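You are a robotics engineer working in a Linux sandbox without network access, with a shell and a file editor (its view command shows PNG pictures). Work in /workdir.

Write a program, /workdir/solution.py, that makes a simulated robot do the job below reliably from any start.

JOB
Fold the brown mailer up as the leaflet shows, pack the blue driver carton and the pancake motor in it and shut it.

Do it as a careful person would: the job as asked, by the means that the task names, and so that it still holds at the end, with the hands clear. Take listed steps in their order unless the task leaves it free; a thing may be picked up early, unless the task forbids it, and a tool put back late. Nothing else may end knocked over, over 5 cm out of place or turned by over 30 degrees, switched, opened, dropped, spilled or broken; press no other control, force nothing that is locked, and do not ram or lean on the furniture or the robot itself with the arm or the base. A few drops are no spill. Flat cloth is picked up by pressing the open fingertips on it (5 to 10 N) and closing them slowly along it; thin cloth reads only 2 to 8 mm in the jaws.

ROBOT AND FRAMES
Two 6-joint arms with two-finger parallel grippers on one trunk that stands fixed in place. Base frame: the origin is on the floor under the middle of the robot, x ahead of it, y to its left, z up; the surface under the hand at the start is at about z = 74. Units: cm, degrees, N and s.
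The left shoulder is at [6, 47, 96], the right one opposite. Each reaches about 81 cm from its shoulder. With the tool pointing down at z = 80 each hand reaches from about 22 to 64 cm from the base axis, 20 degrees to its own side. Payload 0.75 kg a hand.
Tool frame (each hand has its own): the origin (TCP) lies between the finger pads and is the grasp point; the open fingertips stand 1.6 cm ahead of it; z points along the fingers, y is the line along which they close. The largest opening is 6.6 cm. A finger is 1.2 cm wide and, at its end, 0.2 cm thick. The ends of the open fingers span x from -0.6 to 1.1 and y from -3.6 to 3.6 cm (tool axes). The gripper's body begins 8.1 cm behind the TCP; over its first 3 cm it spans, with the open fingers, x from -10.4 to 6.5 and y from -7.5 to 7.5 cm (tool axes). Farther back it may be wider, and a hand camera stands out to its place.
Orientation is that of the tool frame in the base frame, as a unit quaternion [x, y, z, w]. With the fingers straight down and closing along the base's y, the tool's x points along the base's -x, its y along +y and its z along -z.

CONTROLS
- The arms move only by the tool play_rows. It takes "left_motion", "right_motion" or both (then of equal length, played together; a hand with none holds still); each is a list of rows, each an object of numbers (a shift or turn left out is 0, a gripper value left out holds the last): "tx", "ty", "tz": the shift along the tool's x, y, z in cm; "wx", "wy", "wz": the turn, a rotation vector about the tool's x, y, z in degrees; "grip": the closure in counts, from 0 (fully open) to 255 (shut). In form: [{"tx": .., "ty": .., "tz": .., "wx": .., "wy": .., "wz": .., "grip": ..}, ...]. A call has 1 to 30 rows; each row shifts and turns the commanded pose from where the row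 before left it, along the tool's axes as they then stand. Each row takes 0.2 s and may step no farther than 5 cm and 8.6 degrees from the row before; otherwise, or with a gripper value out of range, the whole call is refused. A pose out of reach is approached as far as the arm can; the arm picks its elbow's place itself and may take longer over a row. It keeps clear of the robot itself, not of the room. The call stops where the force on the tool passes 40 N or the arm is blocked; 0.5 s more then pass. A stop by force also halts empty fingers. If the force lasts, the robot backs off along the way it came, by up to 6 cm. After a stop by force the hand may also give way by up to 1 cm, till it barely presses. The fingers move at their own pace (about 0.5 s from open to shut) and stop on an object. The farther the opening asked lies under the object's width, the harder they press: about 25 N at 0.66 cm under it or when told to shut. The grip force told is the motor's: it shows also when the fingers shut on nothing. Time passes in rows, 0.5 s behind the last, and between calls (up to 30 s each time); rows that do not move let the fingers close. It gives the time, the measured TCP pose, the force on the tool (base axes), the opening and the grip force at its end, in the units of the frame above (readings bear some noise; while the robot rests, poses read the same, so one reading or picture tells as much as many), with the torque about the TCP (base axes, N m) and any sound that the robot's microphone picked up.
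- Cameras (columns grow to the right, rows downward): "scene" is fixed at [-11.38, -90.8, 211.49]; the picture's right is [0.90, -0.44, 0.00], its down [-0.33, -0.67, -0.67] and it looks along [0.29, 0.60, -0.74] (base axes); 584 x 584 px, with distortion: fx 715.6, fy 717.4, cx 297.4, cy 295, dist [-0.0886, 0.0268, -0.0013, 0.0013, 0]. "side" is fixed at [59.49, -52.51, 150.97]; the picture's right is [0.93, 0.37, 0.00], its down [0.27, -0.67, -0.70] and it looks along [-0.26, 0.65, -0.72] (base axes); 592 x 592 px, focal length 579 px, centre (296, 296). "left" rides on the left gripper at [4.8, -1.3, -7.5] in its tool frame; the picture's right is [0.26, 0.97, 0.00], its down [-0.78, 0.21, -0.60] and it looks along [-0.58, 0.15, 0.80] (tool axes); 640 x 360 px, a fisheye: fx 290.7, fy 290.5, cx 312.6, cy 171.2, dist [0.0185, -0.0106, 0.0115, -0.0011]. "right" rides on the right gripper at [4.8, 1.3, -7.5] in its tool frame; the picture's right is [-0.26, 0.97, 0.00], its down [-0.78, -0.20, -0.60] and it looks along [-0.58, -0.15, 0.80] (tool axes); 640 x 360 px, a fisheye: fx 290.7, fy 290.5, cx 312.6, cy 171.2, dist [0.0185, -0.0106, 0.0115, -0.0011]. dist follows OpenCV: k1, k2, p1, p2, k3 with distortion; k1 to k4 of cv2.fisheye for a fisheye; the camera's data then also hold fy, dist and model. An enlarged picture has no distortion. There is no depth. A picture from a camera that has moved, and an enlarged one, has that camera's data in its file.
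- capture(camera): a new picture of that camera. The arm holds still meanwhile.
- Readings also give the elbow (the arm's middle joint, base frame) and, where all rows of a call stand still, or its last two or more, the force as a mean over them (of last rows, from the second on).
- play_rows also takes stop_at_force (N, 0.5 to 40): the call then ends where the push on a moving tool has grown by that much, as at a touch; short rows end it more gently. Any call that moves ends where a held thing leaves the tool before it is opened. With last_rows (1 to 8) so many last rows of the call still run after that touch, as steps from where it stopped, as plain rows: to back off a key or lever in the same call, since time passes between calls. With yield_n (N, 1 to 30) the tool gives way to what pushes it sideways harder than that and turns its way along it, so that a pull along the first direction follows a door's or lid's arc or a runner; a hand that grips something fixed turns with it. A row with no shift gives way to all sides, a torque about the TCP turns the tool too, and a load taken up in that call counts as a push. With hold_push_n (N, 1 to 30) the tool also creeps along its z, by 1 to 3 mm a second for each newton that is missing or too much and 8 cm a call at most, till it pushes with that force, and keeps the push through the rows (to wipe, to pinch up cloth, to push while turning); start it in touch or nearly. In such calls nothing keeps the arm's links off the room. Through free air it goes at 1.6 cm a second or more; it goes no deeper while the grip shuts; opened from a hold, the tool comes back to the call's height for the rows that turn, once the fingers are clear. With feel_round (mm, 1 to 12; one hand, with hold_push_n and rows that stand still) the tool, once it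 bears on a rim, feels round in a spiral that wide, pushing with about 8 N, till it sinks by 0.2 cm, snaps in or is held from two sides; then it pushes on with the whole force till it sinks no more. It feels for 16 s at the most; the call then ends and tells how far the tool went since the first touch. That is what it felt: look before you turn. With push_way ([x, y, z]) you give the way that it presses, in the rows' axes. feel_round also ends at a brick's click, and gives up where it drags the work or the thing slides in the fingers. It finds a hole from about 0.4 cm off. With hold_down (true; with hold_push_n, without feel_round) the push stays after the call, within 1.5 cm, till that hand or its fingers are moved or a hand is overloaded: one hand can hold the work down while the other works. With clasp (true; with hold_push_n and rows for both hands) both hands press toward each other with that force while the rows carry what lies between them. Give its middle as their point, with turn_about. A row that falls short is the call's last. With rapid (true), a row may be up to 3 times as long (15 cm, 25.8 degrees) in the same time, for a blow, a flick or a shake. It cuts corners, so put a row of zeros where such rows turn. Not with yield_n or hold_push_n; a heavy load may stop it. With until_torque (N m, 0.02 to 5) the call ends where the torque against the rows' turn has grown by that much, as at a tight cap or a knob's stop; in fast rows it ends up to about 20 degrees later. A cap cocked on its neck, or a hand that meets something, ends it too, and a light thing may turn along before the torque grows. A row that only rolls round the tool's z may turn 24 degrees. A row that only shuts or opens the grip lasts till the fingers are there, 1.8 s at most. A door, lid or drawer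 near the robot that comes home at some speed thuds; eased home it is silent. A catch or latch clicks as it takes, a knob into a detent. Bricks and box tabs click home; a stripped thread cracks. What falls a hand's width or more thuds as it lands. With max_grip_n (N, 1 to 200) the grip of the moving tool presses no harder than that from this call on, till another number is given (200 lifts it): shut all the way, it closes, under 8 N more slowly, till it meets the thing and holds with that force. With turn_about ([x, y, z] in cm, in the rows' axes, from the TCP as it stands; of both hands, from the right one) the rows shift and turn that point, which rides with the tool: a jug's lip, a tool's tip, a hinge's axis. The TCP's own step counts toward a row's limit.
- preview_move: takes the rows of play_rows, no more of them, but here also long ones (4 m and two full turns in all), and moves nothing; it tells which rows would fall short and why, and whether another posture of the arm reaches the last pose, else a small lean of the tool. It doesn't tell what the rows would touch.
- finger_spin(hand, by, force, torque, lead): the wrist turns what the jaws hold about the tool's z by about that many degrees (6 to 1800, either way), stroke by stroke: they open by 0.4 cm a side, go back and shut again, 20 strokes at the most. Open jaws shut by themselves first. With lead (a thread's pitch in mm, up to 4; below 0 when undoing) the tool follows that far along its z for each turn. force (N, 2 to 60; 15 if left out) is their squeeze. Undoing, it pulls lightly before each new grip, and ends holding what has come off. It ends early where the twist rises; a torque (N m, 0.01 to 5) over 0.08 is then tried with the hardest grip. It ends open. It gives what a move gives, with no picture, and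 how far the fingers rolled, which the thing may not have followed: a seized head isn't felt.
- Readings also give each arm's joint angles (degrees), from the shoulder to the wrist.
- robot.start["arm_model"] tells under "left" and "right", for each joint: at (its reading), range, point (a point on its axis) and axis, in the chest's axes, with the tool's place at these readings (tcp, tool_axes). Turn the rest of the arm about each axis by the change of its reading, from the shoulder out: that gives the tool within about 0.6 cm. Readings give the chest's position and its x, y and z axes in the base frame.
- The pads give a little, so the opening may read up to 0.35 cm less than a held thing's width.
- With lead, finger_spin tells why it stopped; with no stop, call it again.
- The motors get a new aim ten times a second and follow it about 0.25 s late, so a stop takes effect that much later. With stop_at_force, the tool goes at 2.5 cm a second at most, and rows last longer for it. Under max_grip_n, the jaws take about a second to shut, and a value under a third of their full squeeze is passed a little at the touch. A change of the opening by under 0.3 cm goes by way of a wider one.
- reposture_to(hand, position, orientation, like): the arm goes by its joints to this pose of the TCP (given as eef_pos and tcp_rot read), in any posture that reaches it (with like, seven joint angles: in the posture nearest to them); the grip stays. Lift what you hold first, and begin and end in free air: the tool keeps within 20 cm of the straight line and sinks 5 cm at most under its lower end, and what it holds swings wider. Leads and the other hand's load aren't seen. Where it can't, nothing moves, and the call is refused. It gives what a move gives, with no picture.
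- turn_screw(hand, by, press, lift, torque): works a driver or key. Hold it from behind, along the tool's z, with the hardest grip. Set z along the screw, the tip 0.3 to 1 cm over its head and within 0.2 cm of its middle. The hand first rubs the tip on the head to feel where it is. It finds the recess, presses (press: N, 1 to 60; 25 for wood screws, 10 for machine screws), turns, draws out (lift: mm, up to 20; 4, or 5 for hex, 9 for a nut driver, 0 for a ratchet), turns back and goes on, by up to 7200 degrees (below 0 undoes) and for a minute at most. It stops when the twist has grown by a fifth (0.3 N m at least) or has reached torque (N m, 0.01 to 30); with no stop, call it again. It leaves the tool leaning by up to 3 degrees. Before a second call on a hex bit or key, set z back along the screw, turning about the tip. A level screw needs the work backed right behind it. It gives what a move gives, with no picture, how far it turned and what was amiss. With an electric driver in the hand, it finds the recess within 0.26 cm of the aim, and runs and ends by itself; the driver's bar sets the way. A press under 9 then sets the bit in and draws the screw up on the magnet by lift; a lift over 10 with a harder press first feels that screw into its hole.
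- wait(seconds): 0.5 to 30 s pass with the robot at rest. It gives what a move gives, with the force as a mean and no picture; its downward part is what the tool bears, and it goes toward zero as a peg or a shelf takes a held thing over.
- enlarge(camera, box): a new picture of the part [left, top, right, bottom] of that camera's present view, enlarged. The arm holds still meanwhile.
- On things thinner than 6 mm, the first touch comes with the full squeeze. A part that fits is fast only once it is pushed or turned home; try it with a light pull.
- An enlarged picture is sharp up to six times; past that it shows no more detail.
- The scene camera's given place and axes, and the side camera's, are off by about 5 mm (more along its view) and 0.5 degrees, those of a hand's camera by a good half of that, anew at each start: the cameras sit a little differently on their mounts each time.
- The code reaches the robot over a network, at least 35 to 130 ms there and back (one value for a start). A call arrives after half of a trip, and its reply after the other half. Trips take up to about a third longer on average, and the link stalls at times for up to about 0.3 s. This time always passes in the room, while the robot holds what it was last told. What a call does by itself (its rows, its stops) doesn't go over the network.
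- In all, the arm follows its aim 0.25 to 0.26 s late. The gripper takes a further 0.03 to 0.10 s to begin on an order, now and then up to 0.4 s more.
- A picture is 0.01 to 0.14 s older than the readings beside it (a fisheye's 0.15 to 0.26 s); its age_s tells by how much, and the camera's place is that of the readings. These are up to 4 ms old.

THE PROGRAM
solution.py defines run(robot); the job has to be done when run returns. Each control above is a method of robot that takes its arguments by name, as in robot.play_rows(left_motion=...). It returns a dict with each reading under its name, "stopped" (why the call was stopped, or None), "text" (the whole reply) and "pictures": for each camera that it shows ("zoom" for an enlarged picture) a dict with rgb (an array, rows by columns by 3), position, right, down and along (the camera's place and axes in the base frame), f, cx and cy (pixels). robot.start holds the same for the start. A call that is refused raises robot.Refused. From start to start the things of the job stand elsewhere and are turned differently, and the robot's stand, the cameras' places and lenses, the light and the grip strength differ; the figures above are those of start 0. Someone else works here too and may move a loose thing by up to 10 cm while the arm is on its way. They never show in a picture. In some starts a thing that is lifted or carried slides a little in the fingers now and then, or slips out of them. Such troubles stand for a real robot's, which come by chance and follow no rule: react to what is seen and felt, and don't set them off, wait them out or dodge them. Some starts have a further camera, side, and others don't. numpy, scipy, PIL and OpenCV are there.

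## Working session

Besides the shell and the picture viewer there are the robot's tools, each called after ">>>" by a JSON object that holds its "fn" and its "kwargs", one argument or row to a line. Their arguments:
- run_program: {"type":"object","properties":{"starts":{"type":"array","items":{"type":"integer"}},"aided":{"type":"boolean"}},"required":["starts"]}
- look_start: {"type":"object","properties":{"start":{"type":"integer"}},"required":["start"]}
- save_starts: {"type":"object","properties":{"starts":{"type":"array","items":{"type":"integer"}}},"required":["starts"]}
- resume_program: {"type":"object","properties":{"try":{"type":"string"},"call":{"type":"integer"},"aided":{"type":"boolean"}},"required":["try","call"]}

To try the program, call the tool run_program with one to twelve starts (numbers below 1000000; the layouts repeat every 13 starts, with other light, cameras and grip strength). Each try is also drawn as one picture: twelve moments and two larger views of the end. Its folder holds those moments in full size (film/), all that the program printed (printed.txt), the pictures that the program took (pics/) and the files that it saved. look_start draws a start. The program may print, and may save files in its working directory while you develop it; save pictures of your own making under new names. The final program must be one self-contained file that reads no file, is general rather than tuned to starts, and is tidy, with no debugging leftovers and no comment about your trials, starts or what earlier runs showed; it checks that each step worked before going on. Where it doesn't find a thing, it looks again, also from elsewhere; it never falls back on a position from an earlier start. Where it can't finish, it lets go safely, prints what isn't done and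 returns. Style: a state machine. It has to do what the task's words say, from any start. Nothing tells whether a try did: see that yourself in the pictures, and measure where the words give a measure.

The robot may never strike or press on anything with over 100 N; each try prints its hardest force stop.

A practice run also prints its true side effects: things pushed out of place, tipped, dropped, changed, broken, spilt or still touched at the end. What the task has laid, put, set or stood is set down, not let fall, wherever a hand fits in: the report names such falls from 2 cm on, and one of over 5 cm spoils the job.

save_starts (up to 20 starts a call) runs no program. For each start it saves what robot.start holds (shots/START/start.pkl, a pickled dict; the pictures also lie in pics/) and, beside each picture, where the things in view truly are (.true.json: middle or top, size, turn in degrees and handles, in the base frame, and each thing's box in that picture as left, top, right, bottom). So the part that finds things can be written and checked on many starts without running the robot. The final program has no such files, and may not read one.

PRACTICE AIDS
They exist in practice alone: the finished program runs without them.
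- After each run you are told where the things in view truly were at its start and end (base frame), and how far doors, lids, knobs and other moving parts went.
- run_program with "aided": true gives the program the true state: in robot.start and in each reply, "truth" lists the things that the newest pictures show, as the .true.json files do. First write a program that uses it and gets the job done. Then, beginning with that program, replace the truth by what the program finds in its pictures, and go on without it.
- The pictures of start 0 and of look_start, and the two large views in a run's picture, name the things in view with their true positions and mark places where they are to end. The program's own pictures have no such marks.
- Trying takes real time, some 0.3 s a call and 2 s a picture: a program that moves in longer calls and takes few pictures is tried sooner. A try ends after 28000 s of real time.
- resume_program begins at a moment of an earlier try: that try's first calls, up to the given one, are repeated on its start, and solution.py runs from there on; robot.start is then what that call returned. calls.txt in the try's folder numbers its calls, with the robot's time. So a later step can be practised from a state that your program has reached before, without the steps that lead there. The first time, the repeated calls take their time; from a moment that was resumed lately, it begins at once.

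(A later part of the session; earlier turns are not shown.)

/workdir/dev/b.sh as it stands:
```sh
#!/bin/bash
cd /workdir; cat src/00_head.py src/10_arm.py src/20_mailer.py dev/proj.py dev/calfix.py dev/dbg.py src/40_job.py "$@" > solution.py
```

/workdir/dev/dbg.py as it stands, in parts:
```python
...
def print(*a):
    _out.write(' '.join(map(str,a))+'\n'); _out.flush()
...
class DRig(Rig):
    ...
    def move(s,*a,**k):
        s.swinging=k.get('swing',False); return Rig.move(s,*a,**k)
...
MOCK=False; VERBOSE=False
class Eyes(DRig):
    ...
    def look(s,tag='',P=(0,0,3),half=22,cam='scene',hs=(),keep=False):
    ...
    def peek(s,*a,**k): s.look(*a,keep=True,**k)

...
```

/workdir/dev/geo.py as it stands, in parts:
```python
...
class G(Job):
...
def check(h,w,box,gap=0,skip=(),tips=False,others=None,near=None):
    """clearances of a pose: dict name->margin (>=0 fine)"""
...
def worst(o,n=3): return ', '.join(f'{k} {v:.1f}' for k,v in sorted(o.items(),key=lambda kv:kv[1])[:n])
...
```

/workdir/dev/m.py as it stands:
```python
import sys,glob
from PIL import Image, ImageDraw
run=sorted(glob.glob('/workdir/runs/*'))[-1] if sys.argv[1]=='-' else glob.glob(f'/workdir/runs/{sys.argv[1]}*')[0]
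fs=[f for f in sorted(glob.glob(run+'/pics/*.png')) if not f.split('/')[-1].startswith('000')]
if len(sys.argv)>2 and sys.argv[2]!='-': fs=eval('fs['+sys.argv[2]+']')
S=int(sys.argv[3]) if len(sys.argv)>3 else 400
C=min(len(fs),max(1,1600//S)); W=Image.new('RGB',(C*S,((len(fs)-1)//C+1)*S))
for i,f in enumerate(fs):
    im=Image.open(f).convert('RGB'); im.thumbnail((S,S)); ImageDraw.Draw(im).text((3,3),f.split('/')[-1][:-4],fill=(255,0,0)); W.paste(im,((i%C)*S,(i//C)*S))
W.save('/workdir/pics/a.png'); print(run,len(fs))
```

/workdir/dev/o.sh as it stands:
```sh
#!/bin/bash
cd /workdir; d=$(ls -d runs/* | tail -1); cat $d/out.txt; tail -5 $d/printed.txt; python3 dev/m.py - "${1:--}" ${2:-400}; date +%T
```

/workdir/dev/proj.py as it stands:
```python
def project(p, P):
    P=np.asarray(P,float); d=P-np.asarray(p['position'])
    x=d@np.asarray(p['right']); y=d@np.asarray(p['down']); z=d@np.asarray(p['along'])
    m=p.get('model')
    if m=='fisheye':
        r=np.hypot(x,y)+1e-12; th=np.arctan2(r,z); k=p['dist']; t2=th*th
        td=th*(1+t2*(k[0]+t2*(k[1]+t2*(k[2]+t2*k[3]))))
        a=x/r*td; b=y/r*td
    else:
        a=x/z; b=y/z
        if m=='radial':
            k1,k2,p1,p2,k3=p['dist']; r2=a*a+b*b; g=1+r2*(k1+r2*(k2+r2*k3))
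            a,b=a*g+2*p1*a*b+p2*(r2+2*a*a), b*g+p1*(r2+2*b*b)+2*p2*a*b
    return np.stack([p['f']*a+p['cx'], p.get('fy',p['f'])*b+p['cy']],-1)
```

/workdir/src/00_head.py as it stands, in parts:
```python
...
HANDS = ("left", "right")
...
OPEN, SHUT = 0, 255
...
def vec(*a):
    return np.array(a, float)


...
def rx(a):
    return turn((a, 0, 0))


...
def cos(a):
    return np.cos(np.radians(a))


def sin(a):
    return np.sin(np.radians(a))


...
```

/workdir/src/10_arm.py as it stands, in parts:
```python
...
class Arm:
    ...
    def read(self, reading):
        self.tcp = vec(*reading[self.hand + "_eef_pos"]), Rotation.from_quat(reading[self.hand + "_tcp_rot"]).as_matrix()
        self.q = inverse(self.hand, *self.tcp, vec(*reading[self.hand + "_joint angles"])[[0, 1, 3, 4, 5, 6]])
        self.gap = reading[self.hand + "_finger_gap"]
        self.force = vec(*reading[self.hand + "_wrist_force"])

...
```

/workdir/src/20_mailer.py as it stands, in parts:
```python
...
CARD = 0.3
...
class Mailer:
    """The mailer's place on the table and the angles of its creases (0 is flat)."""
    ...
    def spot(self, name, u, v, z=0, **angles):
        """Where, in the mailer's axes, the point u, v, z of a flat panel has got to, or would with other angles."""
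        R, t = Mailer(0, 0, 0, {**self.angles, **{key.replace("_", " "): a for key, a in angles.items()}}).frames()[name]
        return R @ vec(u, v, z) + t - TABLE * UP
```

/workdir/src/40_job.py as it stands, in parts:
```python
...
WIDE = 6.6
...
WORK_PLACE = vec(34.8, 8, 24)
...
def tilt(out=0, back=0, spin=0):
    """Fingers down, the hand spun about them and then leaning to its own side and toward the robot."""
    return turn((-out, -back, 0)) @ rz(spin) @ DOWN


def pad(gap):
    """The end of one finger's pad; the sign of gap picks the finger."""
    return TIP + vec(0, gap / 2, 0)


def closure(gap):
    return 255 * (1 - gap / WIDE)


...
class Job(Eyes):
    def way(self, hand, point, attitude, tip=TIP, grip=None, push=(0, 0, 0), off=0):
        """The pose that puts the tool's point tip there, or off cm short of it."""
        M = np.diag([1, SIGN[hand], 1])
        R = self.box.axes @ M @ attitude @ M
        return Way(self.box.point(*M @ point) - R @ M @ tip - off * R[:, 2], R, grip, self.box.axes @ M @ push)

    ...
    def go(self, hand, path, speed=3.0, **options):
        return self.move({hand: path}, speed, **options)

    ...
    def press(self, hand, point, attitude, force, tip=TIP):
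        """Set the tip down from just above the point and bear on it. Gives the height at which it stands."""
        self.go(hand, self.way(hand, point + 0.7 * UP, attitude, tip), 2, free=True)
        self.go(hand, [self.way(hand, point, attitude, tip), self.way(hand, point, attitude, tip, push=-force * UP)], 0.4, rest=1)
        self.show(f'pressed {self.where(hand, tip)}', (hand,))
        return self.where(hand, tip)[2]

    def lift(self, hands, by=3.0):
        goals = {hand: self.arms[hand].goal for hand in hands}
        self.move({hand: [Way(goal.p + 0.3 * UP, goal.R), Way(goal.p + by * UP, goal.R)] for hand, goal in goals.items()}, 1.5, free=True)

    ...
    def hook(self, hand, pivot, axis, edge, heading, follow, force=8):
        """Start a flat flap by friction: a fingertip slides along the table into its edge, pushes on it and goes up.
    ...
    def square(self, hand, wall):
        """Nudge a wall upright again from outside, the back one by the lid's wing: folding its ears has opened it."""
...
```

View /workdir/pics/a.png

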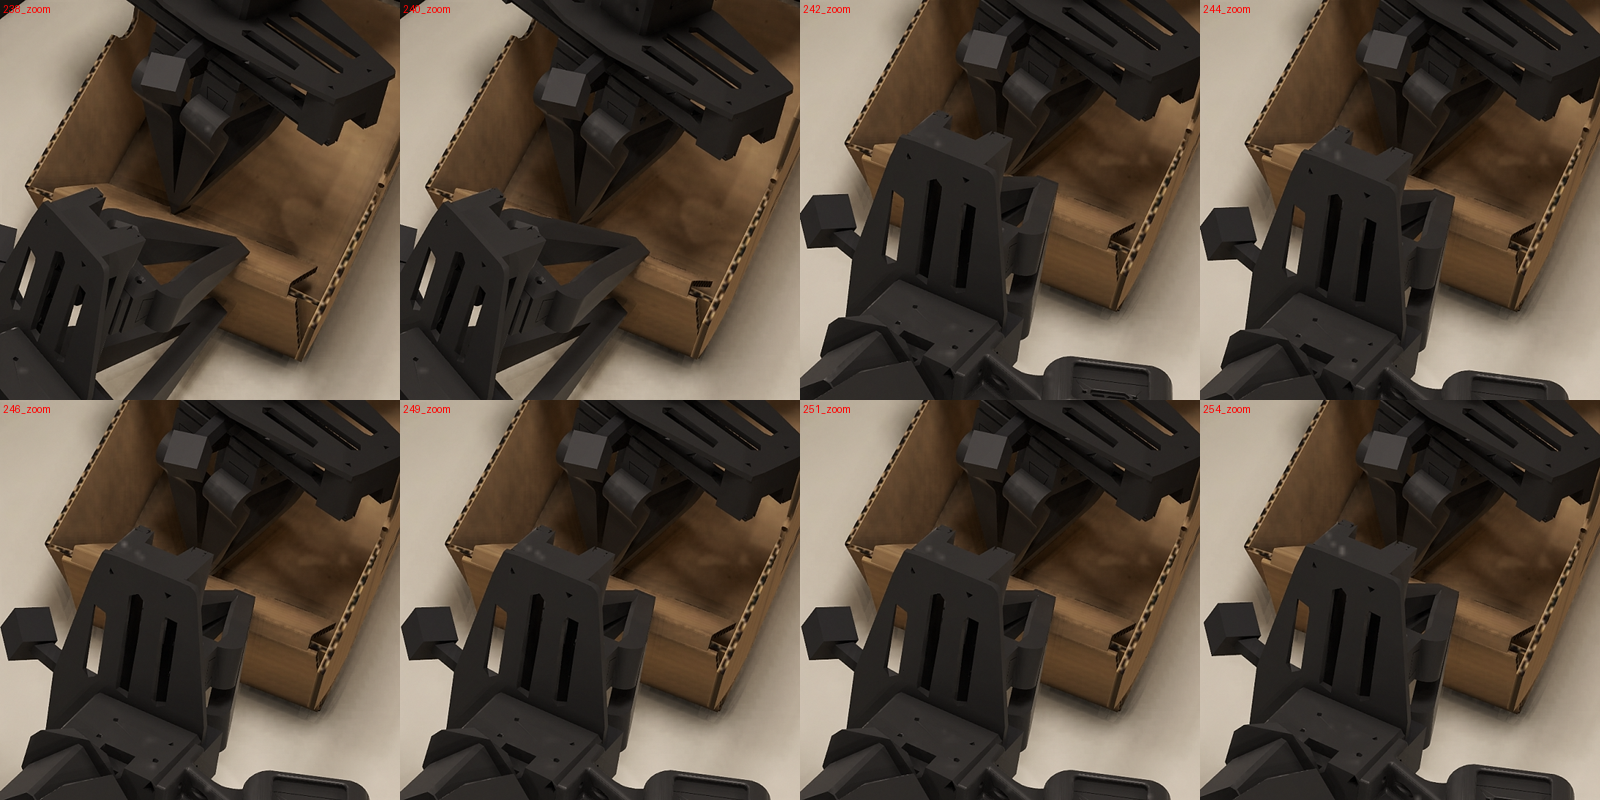

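```bash
cd /workdir && sed -n '/def side_wall/,/def enter/p' runs/061_start7/solution.py; cat runs/061_start7/out.txt | sed -E 's/Lbe=[^R]*//' | cut -c1-230; cat dev/e11.py; cat dev/mock.py | head -70
```

```text
    def side_wall(self, hand):
        """Raise the side flap and roll its inner wall over with one finger, then pinch it against the other."""
        P = (0, 9 * SIGN[hand], 4)

        def at(v, z, out=0, back=24, gap=WIDE):
            return self.way(hand, (-1.3, v, z), rx(-out) @ tilt(0, back), pad(-gap), closure(gap))

        self.go(hand, at(26, 10, 50, 0, 0), 4, free=True, swing=True)
        self.go(hand, [at(24, 1.6, 50, 0, 0), at(21.5, 1.2, 50, 0, 0)], 2, free=True)
        self.go(hand, [at(18.7, 1.4, 50, 0, 0), at(17.6, 3.6, 48, 0, 0), at(16.2, 5.8, 38, 0, 0), at(13.5, 8.2, 18, 0, 3)], 0.8)
        self.peek('up', P, 9, hs=HANDS)
        for step in ((10, 9.8, 3, 16), (6.7, 9.6), (5.0, 7.2), (5.0, 4.8), (5.8, 3.6, 0, 24, 4.5), (7, 2.8, 0, 24, 3.1), (8.2, 2.5, 0, 24, 1.9), (9.2, 2.4, 0, 24, 0.6)):
            self.go(hand, at(*step), 0.5, rest=2)
            self.peek(f'{step} {self.arms[hand].gap}', P, 9, hs=HANDS)

    def enter(self, hand, force):
[1 317s] start | box [35.6, 0.7, 74.1] 1.0 t0 B=68.4 F=66.2 Rbe=88.9 Rfe=90.6 Ri=25.8 Rt=1.0
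[6 324s] pressed [-1.32  3.15  0.48] | l e=[-0.12 -0.15  0.18] F=[-2  4 24] 
[10 332s] front | l e=[-0.11 -0.15  0.17] F=[-1  4 24] | r e=[-0.42 -0.17 -0.38] F=[-6 -6  2] | box [35.4, 1.1, 74.1] 1.0 t0 B=68.4 F=92.3 Rbe=88.8 Rfe=90.5 Ri=25.4 Rt=0.9
[16 342s] back | l e=[-0.1  -0.17  0.18] F=[-2  3 23] | r e=[ 0.09 -0.02  0.11] F=[ 9  2 -6] | box [35.4, 1.1, 74.1] 1.0 t0 B=92.3 F=79.5 Rbe=88.8 Rfe=90.5 Ri=25.4 Rw=2.0
[19 346s] squared | box [35.4, 1.1, 74.1] 1.0 t0 B=78.4 F=79.5 Rbe=88.8 Rfe=90.5 Ri=25.4 Rw=1.5 Rt=0.9
[23 355s] up | l e=[-0.09 -0.18  0.18] F=[-3  3 22] | r e=[ 0.14 -0.15 -0.05] F=[-6 -6  2] | box [35.4, 1.1, 74.1] 1.0 t0 B=78.4 F=79.5 Rbe=88.8 Rfe=90.5 Ri=34.3 Rw=1.5 Ro=57.1 Rt=5.3
[25 358s] (10, 9.8, 3, 16) 6.56 | l e=[-0.09 -0.18  0.18] F=[-3  4 22] | r e=[ 0.12 -0.06 -0.02] F=[-2 -4  1] | box [35.4, 1.1, 74.1] 1.0 t0 B=78.4 F=79.5 Rbe=88.8 Rfe=90.5 Ri=34.0 Rw=1.5 Ro=79.3 Rt=4.8
[27 360s] (6.7, 9.6) 6.52 | l e=[-0.07 -0.18  0.18] F=[-1  4 22] | r e=[ 0.25 -0.2  -0.06] F=[ -4 -10   2] | box [35.4, 1.1, 74.1] 1.0 t0 B=78.2 F=79.4 Rbe=97.9 Rfe=98.8 Ri=43.1 Rw=1.5 Ro=91.8 Rt=9.2
[29 362s] (5.0, 7.2) 6.53 | l e=[-0.07 -0.19  0.18] F=[-2  4 22] | r e=[ 0.35 -0.05  0.18] F=[-3 -8  4] | box [35.4, 1.1, 74.1] 1.0 t0 B=78.2 F=79.3 Rbe=105.0 Rfe=107.6 Ri=71.2 Rw=1.5 Ro=93.2 Rt=16.6
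[31 364s] (5.0, 4.8) 6.61 | l e=[-0.07 -0.19  0.18] F=[-2  3 22] | r e=[ 0.13 -0.06  0.04] F=[1 0 6] | box [35.4, 1.1, 74.1] 1.0 t0 B=78.1 F=79.3 Rbe=98.6 Rfe=99.7 Ri=104.5 Rw=1.5 Ro=92.0 Rt=14.6
[33 366s] (5.8, 3.6, 0, 24, 4.5) 4.47 | l e=[-0.08 -0.19  0.18] F=[-2  3 23] | r e=[0.05 0.22 0.16] F=[-3 -6  5] | box [35.4, 1.1, 74.1] 1.0 t0 B=78.0 F=79.1 Rbe=89.2 Rfe=89.7 Ri=119.1 Rw=1.5 Ro=88.8 Rt=13.3
STOP 34 stopped in row 4 (right hand): the held thing left the tool; the commanded pose is now the measured one

def run(robot):
    j=Job(robot); j.look('start',(0,0,3),20)
    if MOCK: j.box.angles['back']=7
    j.moving={'front','left front ear','right front ear'}
    self=j
    hand, finger, v = "right", pad(-WIDE), 7.0
    def arc(angle, r, along=0,finger=finger):
        attitude = tilt(np.interp(angle, (70, 150), (6, 28)), np.interp(angle, (0, 40, 100, 150), (20, 22, 10, 2)), -90)
        return self.way(hand, vec(-5.9 - r * cos(angle), v, r * sin(angle)), attitude, finger, push=along * vec(sin(angle), 0, cos(angle)))
    bend = self.box.angles["back"]
    self.move({hand: arc(15, 9)._replace(grip=OPEN), "left": self.way("left", (14, 2, 7), tilt(15, 5), grip=SHUT)}, 4, free=True, swing=True)
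    self.go("left", self.way("left", (14, 2, 1 + 8 * sin(bend)), tilt(15, 5)), free=True)
    self.go("left", [self.way("left", (14, 2, CARD), tilt(15, 5), push=-f * UP) for f in (0, 6)], 0.6)
    reach = 6.2 - 8.4 * sin(min(bend, 13) - 2.3)
    self.go(hand, [arc(3, 7.2), arc(3, reach)], 1, rest=1)
    self.lift(["left"], 6)
    spot, attitude = vec(3, -3, CARD), tilt(40, -14)
    self.go("left", [self.way("left", spot + 5 * UP, attitude), self.way("left", spot + 1.5 * UP, attitude)], free=True)
    self.go("left", [self.way("left", spot, attitude, push=-8 * UP), self.way("left", spot, attitude, push=(-2, 0, -15))], 0.4)
    P = (-7, -7, 2)
    self.go(hand, [arc(8, min(reach, 5.3), 3), arc(22, 5.1, 4), arc(40, 5.1, 4)], 0.5)
    self.go(hand, [arc(a, 5.2, 4.5) for a in np.linspace(55, 135, 8)], 1)
    for a in (145,155,165):
        self.go(hand, arc(a, 5.2, 4.5), 0.6)
        self.peek(str(a), P, 10, hs=HANDS)
    self.call("wait", seconds=5)
    self.peek(f'dwelt {self.where(hand, finger)}', P, 10, hs=HANDS)
    self.go(hand, [arc(a, 5.2) for a in (150,135,120, 110, 100, 90,80,62)], 1, free=True)
    self.peek('rest', P, 10, hs=HANDS)
    def opened(to):
        f=pad(WIDE)
        def w(a,r=5.2): return self.way(hand, vec(-5.9 - r * cos(a), v, r * sin(a)), tilt(6,0,-90), f)
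        self.go(hand,[w(118),w(100),w(to)],0.7,rest=3); self.peek(f'opened {to}', P, 10, hs=HANDS)
        self.go(hand,[w(100),w(118)],0.7,rest=3); self.peek(f'rest', P, 10, hs=HANDS)
    def closed(to,t):
        self.go(hand,[arc(62,5.2),arc(to,5.2,2)],0.7,rest=1); self.call('wait',seconds=t); self.peek(f'closed {to} {t}', P, 10, hs=HANDS)
        self.go(hand,[arc(80,5.2),arc(62,5.2)],0.5,rest=3); self.peek(f'rest', P, 10, hs=HANDS)
    opened(80); closed(91,1); closed(91,20); opened(70); closed(91,1); closed(91,20)
exec(open('/workdir/dev/geo.py').read())
class Mock:
    class Refused(Exception): pass
    def __init__(s):
        s.q={'left':vec(16,9.4,79.6,0,91.9,16),'right':vec(30,20,79.6,0,80,30)}; s.gap={h:6.6 for h in HANDS}; s.t=0; s.job=None; s.start=s.reply(); s.n=0
    def reply(s):
        r=dict(stopped=None,text='',time_s=s.t,pictures={})
        for h in HANDS:
            p,R=forward(h,s.q[h]); r.update({h+'_eef_pos':p,h+'_tcp_rot':Rotation.from_matrix(R).as_quat(),h+'_joint angles':np.insert(s.q[h],2,0),h+'_finger_gap':s.gap[h],h+'_wrist_force':[0,0,0]})
        return r
    def wait(s,seconds): s.t+=seconds; s.n+=1; return s.reply()
    def play_rows(s,left_motion=None,right_motion=None,**k):
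        s.n+=1; M={h:m for h,m in zip(HANDS,(left_motion,right_motion)) if m}; W={}
        def low(key,v,lim):
            if v<lim: W[key]=min(W.get(key,99),v)
        for i in range(len(next(iter(M.values())))):
            for h,m in M.items():
                r=m[i]; p,R=forward(h,s.q[h]); p,R=p+R@vec(r['tx'],r['ty'],r['tz']),R@turn((r['wx'],r['wy'],r['wz']))
                q=inverse(h,p,R,s.q[h]); low(h[0]+' -jointstep',-np.abs(q-s.q[h]).max(),-13); s.q[h]=q
                if 'grip' in r: s.gap[h]=6.6*(1-r['grip']/255)
                low(h[0]+' q5',abs(q[4]),16); low(h[0]+' reach',60.6-np.linalg.norm(p-20*R[:,2]-shoulder(h)),2.5)
                for j in range(6): low(f'{h[0]} limit{j+1}',min(q[j]-LIMITS[0,j],LIMITS[1,j]-q[j]),4)
            if i%2 and i<len(next(iter(M.values())))-1: continue
            P={h:parts(h,s.q[h],s.gap[h]) for h in HANDS}
            for h in M:
                for n,X in P[h].items():
                    if n!='tips': low(f'{h[0]} {n}-table',X[:,2].min()-74,1)
                    low(f'{h[0]} {n}-stand',np.hypot(np.maximum(0,X[:,0]-17.2),np.maximum(0,X[:,2]-84.5)).min(),1.0)
                    strict=getattr(s.job,'swinging',False)
                    if s.job and s.job.box and (n!='tips' or strict) and X[:,2].min()<100:
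                        for pn,d in panel_dist(X,s.job.box).items():
                            if strict or pn not in s.job.moving: low(f'{h[0]} {n}-{pn}',d,1.5 if strict else .7)
            A,B=[np.vstack(list(P[h].values())) for h in HANDS]; low('hands',cKDTree(A).query(B,distance_upper_bound=3)[0].min(),2)
        s.t+=.2*(i+1)+.7
        import traceback; fr=[f for f in traceback.extract_stack() if f.name not in('call','move','play_rows','go','<module>','run','transit')][-2:]
        if W or '-v' in sys.argv: builtins.print(s.n,'/'.join(f'{f.name}:{f.lineno}' for f in fr),*[s.q[h].round().astype(int) for h in M],'; '.join(f'{k} {v:.1f}' for k,v in W.items()))
        return s.reply()
Arm.trail=lambda s,q: np.zeros((6,11)); SOFTNESS=0; MOCK=True
r=Mock(); run(r); builtins.print('time',round(r.t),'calls',r.n)
```

```bash
cd /workdir && cat > dev/r.py <<'E'

def run(robot):
    j=Job(robot); j.look('start',(0,0,3),10)
    if MOCK:
        j.box=Mailer(35,0,0,{'front':88,'back':88,'lid':4,**{f'{a} {b} ear':88 for a in HANDS for b in ('front','back')}})
        j.move({'left':j.way('left',(-1.2,2,1),tilt(20,4,90),grip=SHUT),'right':j.way('right',(0,27,7),tilt(8,0,12))},swing=True)
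    j.lift(['left'],2); j.go('left',j.way('left',(-1.2,3.3,2),tilt(20,8,90)),free=True)
    j.press('left',vec(-1.2,3.3,CARD),tilt(20,8,90),15)
    j.square('right','front'); j.square('right','back'); j.look('squared')
    j.moving={'right outer','right top','right inner'}
    hand='right'; P=(0,-14,4); self=j
    raised = self.hook(hand, (0, 9.83), vec(1, 0, 0), (0.4, 23.0), 90, 0)
    self.peek('hooked', P, 11, hs=HANDS)
    def at(v, z, out, back=0, gap=WIDE, side=1, push=0, u=0.4):
        return self.way(hand, (u, v, z), rx(-out) @ tilt(0, back), pad(side*gap), closure(gap), vec(0,-push,0))
    self.go(hand, [at(22.85,2.1,30,push=7), at(22.85,2.1,58,push=6)], 0.5, rest=2)
    self.peek('ramp', P, 11, hs=HANDS)
    self.go(hand, at(21,2.4,58), 0.3, rest=2)
    self.peek('under', P, 11, hs=HANDS)
    self.go(hand, [at(9.83+11.4*cos(a),11.4*sin(a),58) for a in (20,35,50)], 0.8, rest=2)
    self.peek('50', P, 11, hs=HANDS)
    self.go(hand, [at(9.83+11.4*cos(a),11.4*sin(a),o) for a,o in ((65,55),(80,50),(92,45))], 0.8, rest=2)
    self.peek('92', P, 11, hs=HANDS)
    for a,o,b,g in ((110,40,0,WIDE),(130,35,0,WIDE),(150,20,0,0),(170,3,16,0)):
        self.go(hand, at(9.83+5*cos(a),6.5+5*sin(a),o,b,g), 0.6, rest=2)
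        self.peek(f'top {a}', P, 11, hs=HANDS)
E
dev/b.sh dev/r.py; python3 dev/mock.py | grep -v '^\[' | tail -12
```

```text
1  [ 55  39  94  17  30 131] [ 30  14 122  11  41  34] l tips-left wing 1.1; l fingers-left wing 0.6; l tips-left back ear 1.2; l rail-lid 0.0; l rail-tuck 0.0; l rail-left wing 0.0; l fingers-left front ear 1.1; l tips-floor 0.5
2 lift:511 [ 55  37  94  16  32 133] l rail-lid 0.1; l rail-left wing 0.4
3  [ 55  35  99  11  25 136] l rail-lid 0.5; l rail-left wing 0.6
5 press:505 [ 55  38  99  12  23 135] l rail-front 0.7
16 hook:558 [ 38  23 113  10  40  43] r rail-right wing 1.2
27  [49 29 93 19 44 37] r d405-tuck 0.1
28  [ 60  34  87 -16  50  70] r d405-tuck 0.0
time 69 calls 28
```

>>> {"fn": "resume_program", "kwargs": {
  "try": "059_start7",
  "call": 148,
  "aided": true
}}

```text
start 7: the program ran to its end; ended at 356 s after 40 calls; force stops 0; side effects: spares box is still touched; spares box flap is still touched; picture: runs/072_start7/film.png
truly, at the start (base frame, cm): brown mailer middle [30.1, 9.2, 74.1], turned -80.0 degrees; blue driver carton middle [46.9, 43.0, 74.9], turned -20.0 degrees; brown mailer inside top [30.5, 9.3, 74.3], turned -80.0 degrees; pancake motor middle [35.3, -25.2, 74.9], turned -84.0 degrees; brown mailer left lid wing middle [45.8, 23.3, 74.1], turned to 0.0 degrees (shut 90.0, open 0.0); brown mailer right outer wall middle [32.4, -3.6, 74.1], turned to -0.0 degrees (shut 90.0, open 0.0); brown mailer right front ear middle [23.5, -4.3, 74.1], turned to -0.0 degrees (shut 90.0, open 0.0); brown mailer right wall top middle [33.0, -7.0, 74.1], turned to 0.0 degrees (shut 90.0, open 0.0); brown mailer left back ear middle [36.7, 22.7, 74.1], turned to 0.0 degrees (shut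 90.0, open 0.0); brown mailer right inner wall middle [33.7, -10.4, 74.1], turned to 0.0 degrees (shut 90.0, open 0.0); brown mailer front wall middle [21.2, 7.6, 74.1], turned to 0.0 degrees (shut 90.0, open 0.0); brown mailer right back ear middle [41.0, -1.1, 74.1], turned to 0.0 degrees (shut 90.0, open 0.0); brown mailer left inner wall middle [26.5, 28.8, 74.1], turned to 0.0 degrees (shut 90.0, open 0.0); brown mailer left wall top middle [27.2, 25.4, 74.1], turned to 0.0 degrees (shut 90.0, open 0.0); brown mailer back wall middle [39.0, 10.8, 74.1], turned to -0.0 degrees (shut 90.0, open 0.0); brown mailer left outer wall middle [27.8, 22.0, 74.1], turned to -0.0 degrees (shut 90.0, open 0.0)
truly, at the end (base frame, cm): brown mailer middle [36.8, 1.8, 74.1], turned -80.0 degrees; blue driver carton middle [46.9, 43.0, 74.9], turned -20.0 degrees; brown mailer inside top [37.2, 1.9, 74.3], turned -80.0 degrees; pancake motor middle [35.1, -42.9, 74.9], turned -84.0 degrees; brown mailer front wall middle [30.4, 0.7, 77.2], turned to 79.3 degrees (shut 90.0, open 0.0); brown mailer left front ear middle [31.3, 10.5, 77.6], turned to 89.4 degrees (shut 90.0, open 0.0); brown mailer right lid wing middle [44.7, -8.0, 86.2], turned to 1.4 degrees (shut 90.0, open 0.0); brown mailer right back ear middle [41.9, -7.0, 77.3], turned to 88.8 degrees (shut 90.0, open 0.0); brown mailer right front ear middle [34.6, -8.2, 77.6], turned to 90.5 degrees (shut 90.0, open 0.0); brown mailer left back ear middle [38.5, 11.9, 77.3], turned to 86.3 degrees (shut 90.0, open 0.0); brown mailer back wall middle [42.8, 2.9, 77.3], turned to 86.4 degrees (shut 90.0, open 0.0); brown mailer left outer wall middle [34.5, 14.6, 74.2], turned to 0.1 degrees (shut 90.0, open 0.0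); brown mailer lid middle [42.8, 2.9, 86.2], turned to 5.3 degrees (shut 90.0, open 0.0); brown mailer right outer wall middle [39.0, -11.0, 74.2], turned to 0.1 degrees (shut 90.0, open 0.0); brown mailer right wall top middle [39.6, -14.4, 74.2], turned to -0.2 degrees (shut 90.0, open 0.0); brown mailer left wall top middle [33.9, 18.1, 74.2], turned to -0.1 degrees (shut 90.0, open 0.0)
truly, parts that move: brown mailer left lid wing turns from 90 (shut) to 0 (open) degrees: 0 at the start, 0 to 1.1 on the way, 1 at the end; brown mailer right outer wall turns from 90 (shut) to 0 (open) degrees: -0 at the start, -0 to 0.2 on the way, 0.1 at the end; brown mailer right front ear turns from 90 (shut) to 0 (open) degrees: -0 at the start, -0.9 to 156.7 on the way, 90.5 at the end; brown mailer right wall top turns from 90 (shut) to 0 (open) degrees: 0 at the start, -0.2 to 9 on the way, -0.2 at the end; brown mailer left back ear turns from 90 (shut) to 0 (open) degrees: 0 at the start, 0 to 86.5 on the way, 86.3 at the end; brown mailer right inner wall turns from 90 (shut) to 0 (open) degrees: 0 at the start, -0.1 to 9.1 on the way, -0.1 at the end; brown mailer front wall turns from 90 (shut) to 0 (open) degrees: 0 at the start, 0 to 92.3 on the way, 79.3 at the end; brown mailer right back ear turns from 90 (shut) to 0 (open) degrees: 0 at the start, -1 to 153.7 on the way, 88.8 at the end
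```

```bash
cd /workdir && dev/o.sh 5: 400 | sed -E 's/Lbe=[^R]*//'
```

```text
[1 291s] start | box [35.5, 0.7, 74.1] 1.0 t0 B=68.4 F=66.2 Rbe=88.9 Rfe=90.6
[5 297s] pressed [-1.3   3.14  0.49] | l e=[-0.1  -0.16  0.19] F=[-2  4 25] 
[9 305s] front | l e=[-0.08 -0.17  0.19] F=[-2  5 25] | r e=[-0.35 -0.19 -0.25] F=[-8 -8  4] | box [35.4, 1.1, 74.1] 1.0 t0 B=68.4 F=92.3 Rbe=88.9 Rfe=90.5
[15 315s] back | l e=[-0.07 -0.2   0.19] F=[-5  8 25] | r e=[-0.01 -0.    0.21] F=[10  2 -6] | box [35.4, 1.1, 74.1] 1.0 t0 B=92.3 F=79.5 Rbe=88.8 Rfe=90.5 Rw=2.4
[18 319s] squared | box [35.4, 1.1, 74.1] 1.0 t0 B=78.4 F=79.5 Rbe=88.8 Rfe=90.5 Rw=1.5
[21 326s] pressed [ 0.26 23.82  0.03] | r e=[-0.13 -0.03  0.03] F=[ 1 -1 12] 
[22 330s] at edge [ 0.26 23.03  0.07] | l e=[-0.01 -0.24  0.2 ] F=[-4  7 24] | r e=[-0.15 -0.01  0.01] F=[ -4 -12   7] 
[23 334s] started [ 0.38 22.76  2.04] | l e=[ 0.01 -0.23  0.2 ] F=[-4  8 26] | r e=[-0.02  0.08  0.03] F=[-1 -9 -6] 
[24 334s] hooked | l e=[ 0.01 -0.23  0.2 ] F=[-4  8 26] | r e=[-0.02  0.08  0.03] F=[-1 -9 -6] | box [35.5, 1.1, 74.1] 1.0 t0 B=78.4 F=79.5 Rbe=88.8 Rfe=90.5 Ri=9.1 Rw=1.5 Rt=9.0
[26 338s] ramp | l e=[ 0.02 -0.24  0.2 ] F=[-4  5 25] | r e=[-0.49  0.88  0.31] F=[1 0 3] | box [35.5, 1.1, 74.1] 1.0 t0 B=78.4 F=79.5 Rbe=88.8 Rfe=90.5
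[28 340s] under | l e=[ 0.02 -0.24  0.2 ] F=[-4  6 25] | r e=[0.14 0.14 0.19] F=[ 0  0 -5] | box [35.5, 1.1, 74.1] 1.0 t0 B=78.4 F=79.5 Rbe=88.8 Rfe=90.5 Rw=1.5
[30 344s] 50 | l e=[ 0.02 -0.23  0.18] F=[-3  4 25] | r e=[0.1  0.1  0.12] F=[ 2  0 -6] | box [35.5, 1.1, 74.1] 1.0 t0 B=78.4 F=79.5 Rbe=88.8 Rfe=90.5 Rw=1.5
[32 347s] 92 | l e=[ 0.02 -0.25  0.18] F=[-3  5 24] | r e=[ 0.07  0.02 -0.01] F=[-5 -6  1] | box [35.5, 1.1, 74.1] 1.0 t0 B=78.4 F=79.5 Rbe=88.8 Rfe=90.5
[34 349s] top 110 | l e=[ 0.02 -0.25  0.18] F=[-3  5 24] | r e=[0.03 0.08 0.  ] F=[-5 -6  2] | box [35.5, 1.1, 74.1] 1.0 t0 B=78.4 F=79.5 Rbe=88.8 Rfe=90.5
[36 351s] top 130 | l e=[ 0.03 -0.25  0.18] F=[-3  4 24] | r e=[0.12 0.06 0.06] F=[-6 -6  1] | box [35.5, 1.1, 74.1] 1.0 t0 B=78.4 F=79.5 Rbe=88.8 Rfe=90.5
[38 353s] top 150 | l e=[ 0.03 -0.25  0.18] F=[-3  4 25] | r e=[ 1.12 -0.26  0.63] F=[-2 -6  4] | box [35.5, 1.1, 74.1] 1.0 t0 B=76.2 F=79.5 Rbe=88.8 Rfe=90.5
[40 356s] top 170 | l e=[0.82 0.25 0.18] F=[ 0  6 24] | r e=[ 2.92 -2.08  0.43] F=[ -3 -17   4] | box [36.8, 1.8, 74.1] 10.0 t0 B=86.4 F=79.3 Rbe=88.8 Rfe=90.5
/workdir/runs/072_start7 9
23:56:54
```

View /workdir/pics/a.png

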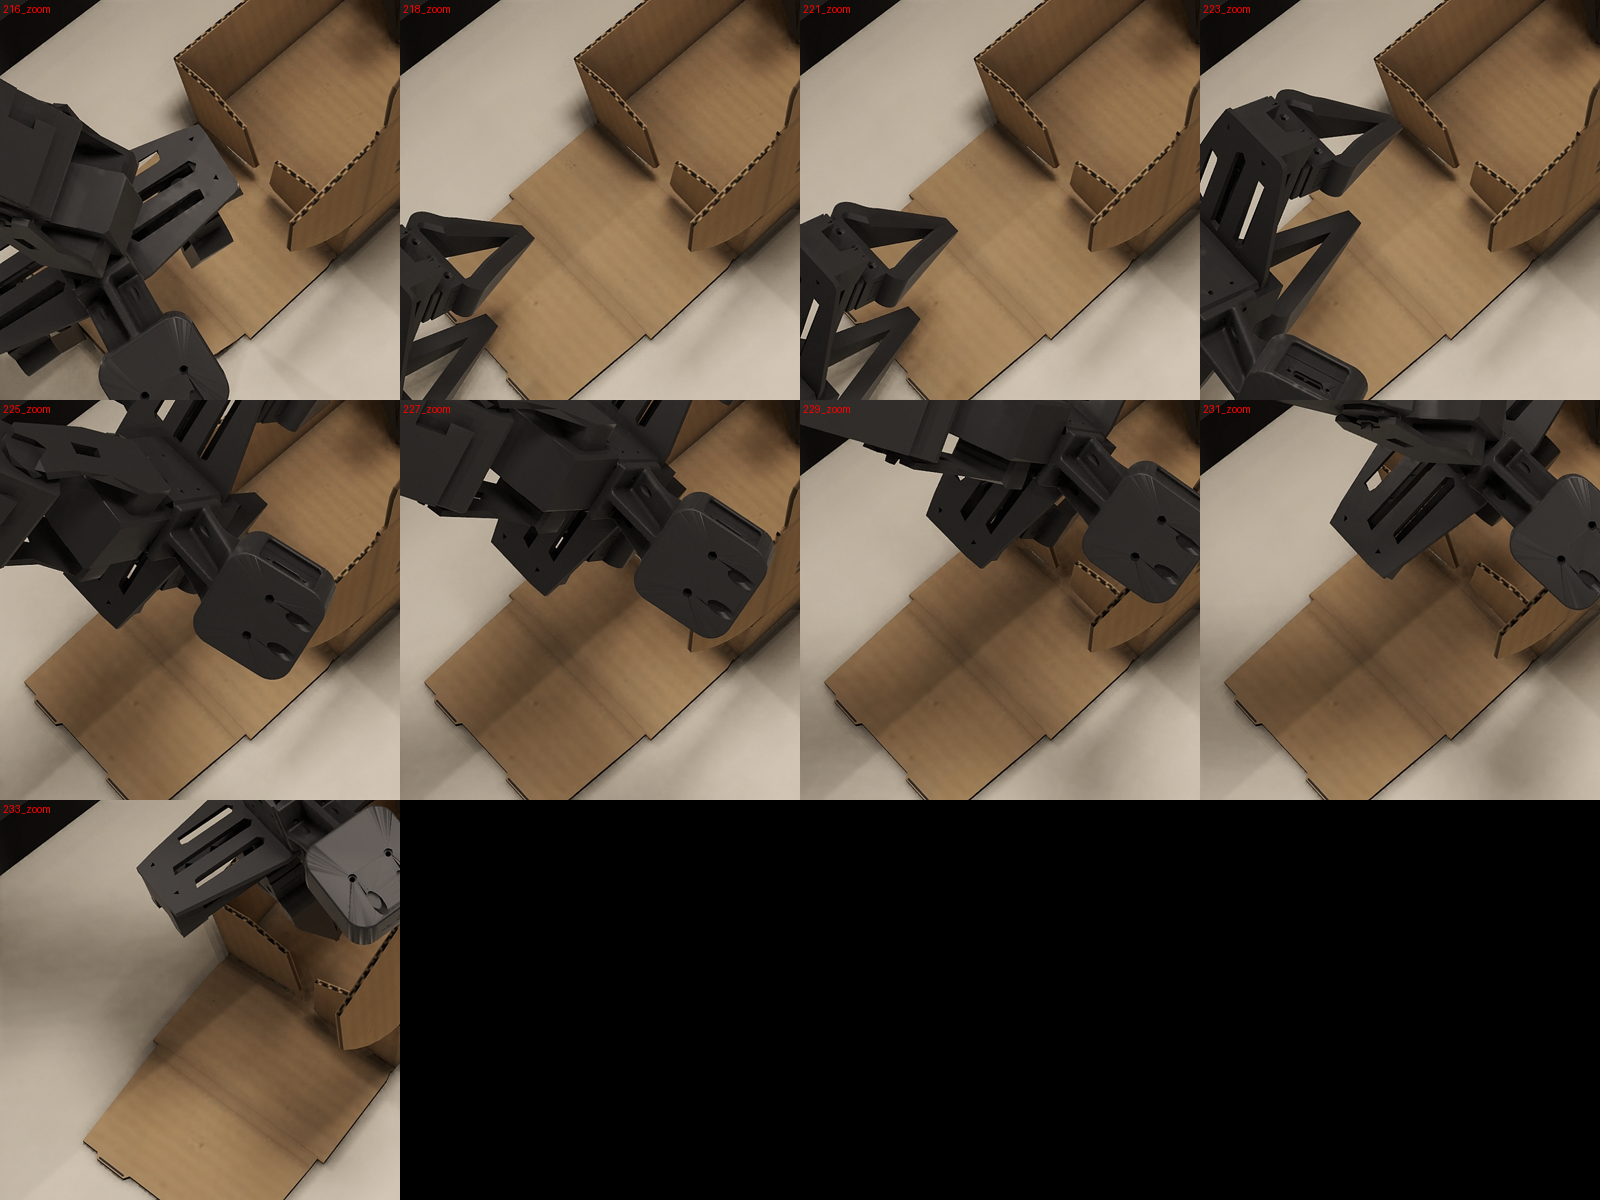

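```bash
cd /workdir && cat dev/geo.py; cat dev/s2.py; sed -n '/def run/,$p' runs/048_start7/solution.py;  sed -n '/def run/,$p' runs/049_start7/solution.py; sed -n '/def run/,$p' runs/059_start7/solution.py
```

```text
"""Dry run of solution.py on an ideal robot: joint limits, singularity, table, stand, hand-to-hand and panel clearance."""
import sys,os,builtins
os.chdir('/tmp')
exec(open('/workdir/solution.py').read())
from scipy.spatial import cKDTree
def boxpts(x,y,z,st=.7):
    g=[np.linspace(a,b,max(2,int(abs(b-a)/st)+1)) for a,b in (x,y,z)]; P=np.stack(np.meshgrid(*g),-1).reshape(-1,3)
    k=np.zeros(len(P),bool)
    for i,(a,b) in enumerate((x,y,z)): k|=(P[:,i]==a)|(P[:,i]==b)
    return P[k]
def finger(gap,sg):
    P=[]
    for z in np.linspace(1.6,-7.2,19):
        x0=np.interp(-z,[-1.6,5.3,6,7.2],[-.12,-2.9,-2.1,-2.1]);x1=np.interp(-z,[-1.6,4.7,6,7.2],[.9,2.9,2.1,2.1])
        y0=np.interp(-z,[-1.6,6,7.2],[0,.7,.7]);y1=np.interp(-z,[-1.6,3.5,5.5,7.2],[.15,2.4,2.7,2.7])
        P+=[(x,sg*(gap/2+y),z) for x in np.linspace(x0,x1,5) for y in (y0,y1)]
    return np.array(P)
def parts(h,q,gap):
    p,R,ax,pt=links(h,q); m=-SIGN[h]
    F=np.vstack([finger(gap,1),finger(gap,-1)])
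    L=dict(tips=F[F[:,2]>-2.5],fingers=F[F[:,2]<=-2.5],rail=np.vstack([boxpts((-2.1,2.1),(-7.5,7.5),(-10,-7.2)),boxpts((-3.7,3.1),(-4,4),(-10.7,-9.5))]),
      eye=boxpts((2,6.5),(m*1.3-1,m*1.3+1),(-9.4,-7.2)),d405=np.vstack([boxpts((-10.4,-6.3),(-2.6,2.6),(-13.5,-9.2)),boxpts((-6.3,-2),(-1.5,1.5),(-13.4,-11))]),wrist=boxpts((-3,3),(-3,3),(-22,-10.7),1))
    L={k:v@R.T+p for k,v in L.items()}
    d=unit(pt[3]-pt[2]); e=ax[4]; f=np.cross(d,e)
    L['fore']=boxpts((-2.5,2.5),(-3,3),(0,30),1.5)@np.array([f,e,d])+pt[2]
    return L
def panel_dist(P,box):
    out={}
    for n,(R,t) in box.frames().items():
        Q=(P-t)@R; o=PANELS[n].outline; a,b=o,np.roll(o,-1,0); x,y=Q[:,0,None],Q[:,1,None]
        ins=(((a[:,1]>y)!=(b[:,1]>y))&(x<(b[:,0]-a[:,0])*(y-a[:,1])/(b[:,1]-a[:,1]+1e-12)+a[:,0])).sum(1)%2==1
        e=b-a; s=np.clip(((Q[:,None,:2]-a)*e).sum(2)/(e*e).sum(1),0,1); d2=np.linalg.norm(Q[:,None,:2]-a-s[...,None]*e,axis=2).min(1)*~ins
        out[n]=np.hypot(d2,np.maximum(0,np.abs(Q[:,2])-.15)).min()
    return out

MOCK=True
class G(Job):
    def __init__(s,place=WORK_PLACE,**ang):
        s.box=Mailer(*place,{k.replace('_',' '):v for k,v in ang.items()})
def check(h,w,box,gap=0,skip=(),tips=False,others=None,near=None):
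    """clearances of a pose: dict name->margin (>=0 fine)"""
    q=inverse(h,w.p,w.R,near); out={}
    out['reach']=57.5-np.linalg.norm(w.p-20*w.R[:,2]-shoulder(h)); out['q5']=(abs(q[4])-18)/10
    out['lim']=(np.minimum(q-LIMITS[0],LIMITS[1]-q).min()-5)/10
    P=parts(h,q,gap); X=np.vstack([v for k,v in P.items() if k!='tips'])
    out['table']=X[:,2].min()-74.5
    out['stand']=np.maximum(X[:,0]-18.0,X[:,2]-85.5).min()
    X=X[X[:,2]<101]
    for n,d in panel_dist(X,box).items():
        if n not in skip: out[n]=d-.4
    if tips:
        for n,d in panel_dist(P['tips'],box).items():
            if n not in tips and n not in skip: out[n]=min(out[n],d-.2)
    if others is not None: out['hands']=cKDTree(others).query(X)[0].min()-1.5
    return out,q,np.vstack(list(P.values()))
def worst(o,n=3): return ', '.join(f'{k} {v:.1f}' for k,v in sorted(o.items(),key=lambda kv:kv[1])[:n])
import builtins; print=builtins.print
exec(open('/workdir/dev/geo.py').read())
import itertools
res=[]
ang={f'{a}_{b}_ear':90 for a in HANDS for b in ('front','back')}
g=G(SQUARE_PLACE,back=88,front=88,lid=4,right_inner=120,right_top=60,right_outer=90,**ang)
wr=g.way('right',(-1.2,9.45,3.2),tilt(0,24)); _,_,PR=check('right',wr,g.box,gap=.8)
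for name,pts in (('strip',[(u,-9.3,7) for u in (2,3.3,4.5)]),('foot',[(u,-8.7,.5) for u in (0,1.5,3)])):
  res=[]
  for p,out,back,spin in itertools.product(pts,(25,35,45,60,72),(0,10,20,30),(-90,-45,0,45,90,135,180)):
    w=g.way('left',p,tilt(out,back,spin))
    o,q,P=check('left',w,g.box,others=PR,skip=('right top','right inner','right outer'))
    res.append((round(min(o.values()),2),p,out,back,spin,worst(o),q.round()))
  print(name)
  for r in sorted(res,key=lambda r:-r[0])[:6]: print(r)
def run(robot):
    j=Job(robot); j.look('start')
    if MOCK: j.box.angles.update(front=80,back=7)
    j.moving={'back','lid','tuck','left wing'}
    attempt(j,j.back_wall)
def run(robot):
    j=Job(robot); j.look('start')
    if MOCK:
        j.box.angles.update(front=80,back=78,lid=4)
        j.move({'left':j.way('left',(10,20,18),tilt(60,0,-60)),'right':j.way('right',(0,15,8),tilt(45))},swing=True)
    j.moving=set()
    j.shift('right',(35.3,-25.2),(35,-43),0)
    j.drag(SQUARE_PLACE+(SQUARE_PLACE-j.box.place)*.1)
    if np.abs(j.box.place-SQUARE_PLACE).max()>1.5: j.drag(SQUARE_PLACE+(SQUARE_PLACE-j.box.place)*.1)
    for h in HANDS:
        j.moving={h+' front ear',h+' back ear'}
        attempt(j,j.ears,h)
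        if MOCK: j.box.angles.update({k:85 for k in j.moving})
def run(robot):
    j=Job(robot); j.look('start',(0,0,3),10)
    j.box.angles.update(front=69,back=71)
    if MOCK:
        j.box=Mailer(35,0,0,{'front':70,'back':72,'lid':4,'left front ear':88,'left back ear':88})
        j.move({'left':j.way('left',(3,15,4),tilt(63,0,-72),grip=SHUT),'right':j.way('right',(-1.2,15,12),tilt(20,4,90))},swing=True)
    hand='left'; j.go(hand, Way(j.arms[hand].goal.p + j.box.axes @ vec(0, 8 * SIGN[hand], 5), j.arms[hand].goal.R), free=True)
    j.go('right',j.way('right',(-1.2,26,12),tilt(20,4,90)),free=True)
    j.moving={'right front ear','right back ear'}
    j.ears('right')
    if MOCK: j.box.angles.update({k:88 for k in j.moving})
    j.moving={'right outer','right top','right inner'}
    j.crease_side('right')
    j.leave('left')
    if MOCK: j.box.angles.update(front=90,back=91)
    j.square_walls('left')
    j.side_wall('right')
```

```bash
cd /workdir && cat > dev/s3.py <<'E'
exec(open('/workdir/dev/geo.py').read())
import itertools
for place in (WORK_PLACE,):
  for a in (70,80,100,125,152):
    g=G(place,back=a,front=88,lid=4)
    wr=g.way('right',(0,15,.3),tilt(45)); _,_,PR=check('right',wr,g.box)
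    res=[]
    for v,out,back,spin in itertools.product((7.5,),(20,35,50,60,70),(0,-10,-20,-30,-40),(-90,-60,-30,0,30)):
        p=g.box.spot('lid',13.5,v,-.3)
        w=g.way('left',p,tilt(out,back,spin))
        o,q,P=check('left',w,g.box,others=PR)
        res.append((round(min(o.values()),2),out,back,spin,worst(o),q.round()))
    print(a)
    for r in sorted(res,key=lambda r:-r[0])[:7]: print(r)
E
python3 dev/s3.py
```

```text
70
(np.float64(-0.07), 70, -20, -90, 'left wing -0.1, left back ear 1.2, lid 1.7', array([  15.,   37.,  125.,  107.,   67., -146.]))
(np.float64(-0.13), 70, -40, 0, 'left wing -0.1, table 0.5, left back ear 1.1', array([ 12.,  46., 112.,  92.,  79., -38.]))
(np.float64(-0.14), 60, -40, 0, 'left wing -0.1, lid 1.4, left back ear 1.9', array([ 13.,  42., 110.,  84.,  73., -27.]))
(np.float64(-0.2), 60, -20, -90, 'left wing -0.2, lid 1.0, left back ear 2.0', array([  17.,   31.,  124.,   98.,   57., -134.]))
(np.float64(-0.24), 70, -40, -90, 'left wing -0.2, left back ear 1.3, lim 2.0', array([  12.,   45.,  113.,   92.,   79., -128.]))
(np.float64(-0.25), 35, -40, 0, 'left wing -0.3, lid -0.1, tuck 2.1', array([ 17.,  38., 100.,  59.,  68.,   5.]))
(np.float64(-0.26), 60, -40, 30, 'table -0.3, left wing -0.2, lid 1.6', array([ 12.,  42., 111.,  84.,  73.,   2.]))
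80
(np.float64(0.23), 35, -40, 0, 'left wing 0.2, lid 0.8, tuck 2.7', array([ 18.,  36., 103.,  60.,  67.,   4.]))
(np.float64(0.23), 60, -40, 0, 'left wing 0.2, lid 1.8, left back ear 1.8', array([ 14.,  41., 113.,  85.,  72., -29.]))
(np.float64(0.15), 20, -40, 0, 'tuck 0.2, lid 0.3, left wing 0.4', array([22., 38., 93., 45., 72., 23.]))
(np.float64(0.11), 70, -40, 0, 'left wing 0.1, table 0.9, left back ear 1.1', array([ 13.,  45., 115.,  93.,  79., -40.]))
(np.float64(0.02), 20, -40, -30, 'lid 0.0, left wing 0.1, tuck 0.7', array([22., 38., 93., 45., 73., -7.]))
(np.float64(0.02), 35, -40, -90, 'left wing 0.0, lid 0.7, tuck 2.6', array([ 19.,  35., 103.,  60.,  67., -85.]))
(np.float64(0.01), 50, -40, 0, 'left wing 0.0, lid 1.2, left back ear 2.6', array([ 15.,  38., 110.,  76.,  68., -16.]))
100
(np.float64(1.76), 20, -40, -30, 'lid 1.8, left wing 1.8, lim 3.0', array([25., 35., 98., 47., 70., -7.]))
(np.float64(1.67), 20, -40, 0, 'left wing 1.7, lid 2.1, lim 3.0', array([25., 35., 98., 47., 69., 23.]))
(np.float64(1.61), 35, -40, -30, 'left wing 1.6, lid 1.8, left back ear 3.1', array([ 21.,  33., 107.,  62.,  64., -27.]))
(np.float64(1.6), 20, -40, -90, 'left wing 1.6, lid 2.0, tuck 2.7', array([ 25.,  35.,  98.,  47.,  70., -67.]))
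(np.float64(1.44), 20, -40, -60, 'left wing 1.4, lid 1.7, tuck 2.8', array([ 25.,  35.,  97.,  47.,  70., -37.]))
(np.float64(1.44), 20, -40, 30, 'left wing 1.4, lid 1.8, lim 3.0', array([25., 35., 98., 47., 69., 52.]))
(np.float64(1.15), 50, -40, -30, 'left wing 1.2, left back ear 1.8, lid 2.3', array([ 18.,  35., 115.,  79.,  66., -48.]))
125
(np.float64(3.13), 20, -40, -60, 'lim 3.1, left wing 3.1, lid 3.3', array([ 28.,  34., 103.,  50.,  65., -39.]))
(np.float64(3.08), 20, -40, 30, 'left wing 3.1, lim 3.1, lid 3.3', array([ 28.,  34., 104.,  50.,  65.,  51.]))
(np.float64(2.95), 20, -40, -30, 'left wing 3.0, lim 3.1, lid 3.4', array([ 28.,  34., 103.,  50.,  65.,  -9.]))
(np.float64(2.9), 20, -40, -90, 'left wing 2.9, lim 3.2, lid 3.4', array([ 28.,  33., 103.,  50.,  65., -68.]))
(np.float64(2.89), 20, -40, 0, 'left wing 2.9, lim 3.1, lid 3.4', array([ 28.,  34., 103.,  50.,  65.,  21.]))
(np.float64(2.69), 20, -30, -30, 'left wing 2.7, lid 2.9, lim 3.7', array([ 31.,  28., 108.,  46.,  55.,  -6.]))
(np.float64(2.49), 20, -30, -60, 'left wing 2.5, lid 2.7, left back ear 3.6', array([ 31.,  28., 108.,  46.,  55., -36.]))
152
(np.float64(3.13), 20, -30, -90, 'left back ear 3.1, q5 3.2, left wing 3.3', array([ 34.,  30., 111.,  50.,  50., -69.]))
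(np.float64(3.07), 20, -30, 0, 'left back ear 3.1, q5 3.2, left wing 3.2', array([ 34.,  30., 112.,  51.,  50.,  20.]))
(np.float64(3.03), 20, -30, -30, 'left wing 3.0, q5 3.2, left back ear 3.2', array([ 34.,  30., 111.,  50.,  50., -10.]))
(np.float64(2.92), 20, -30, -60, 'left back ear 2.9, q5 3.2, left wing 3.2', array([ 34.,  30., 111.,  50.,  50., -39.]))
(np.float64(2.91), 20, -40, -30, 'back 2.9, left back ear 2.9, lim 2.9', array([ 31.,  36., 106.,  53.,  60., -12.]))
(np.float64(2.82), 20, -30, 30, 'left back ear 2.8, left wing 3.1, q5 3.1', array([ 34.,  30., 112.,  51.,  49.,  50.]))
(np.float64(2.68), 20, -40, -90, 'left back ear 2.7, back 2.8, lim 3.0', array([ 31.,  35., 107.,  53.,  60., -72.]))
```

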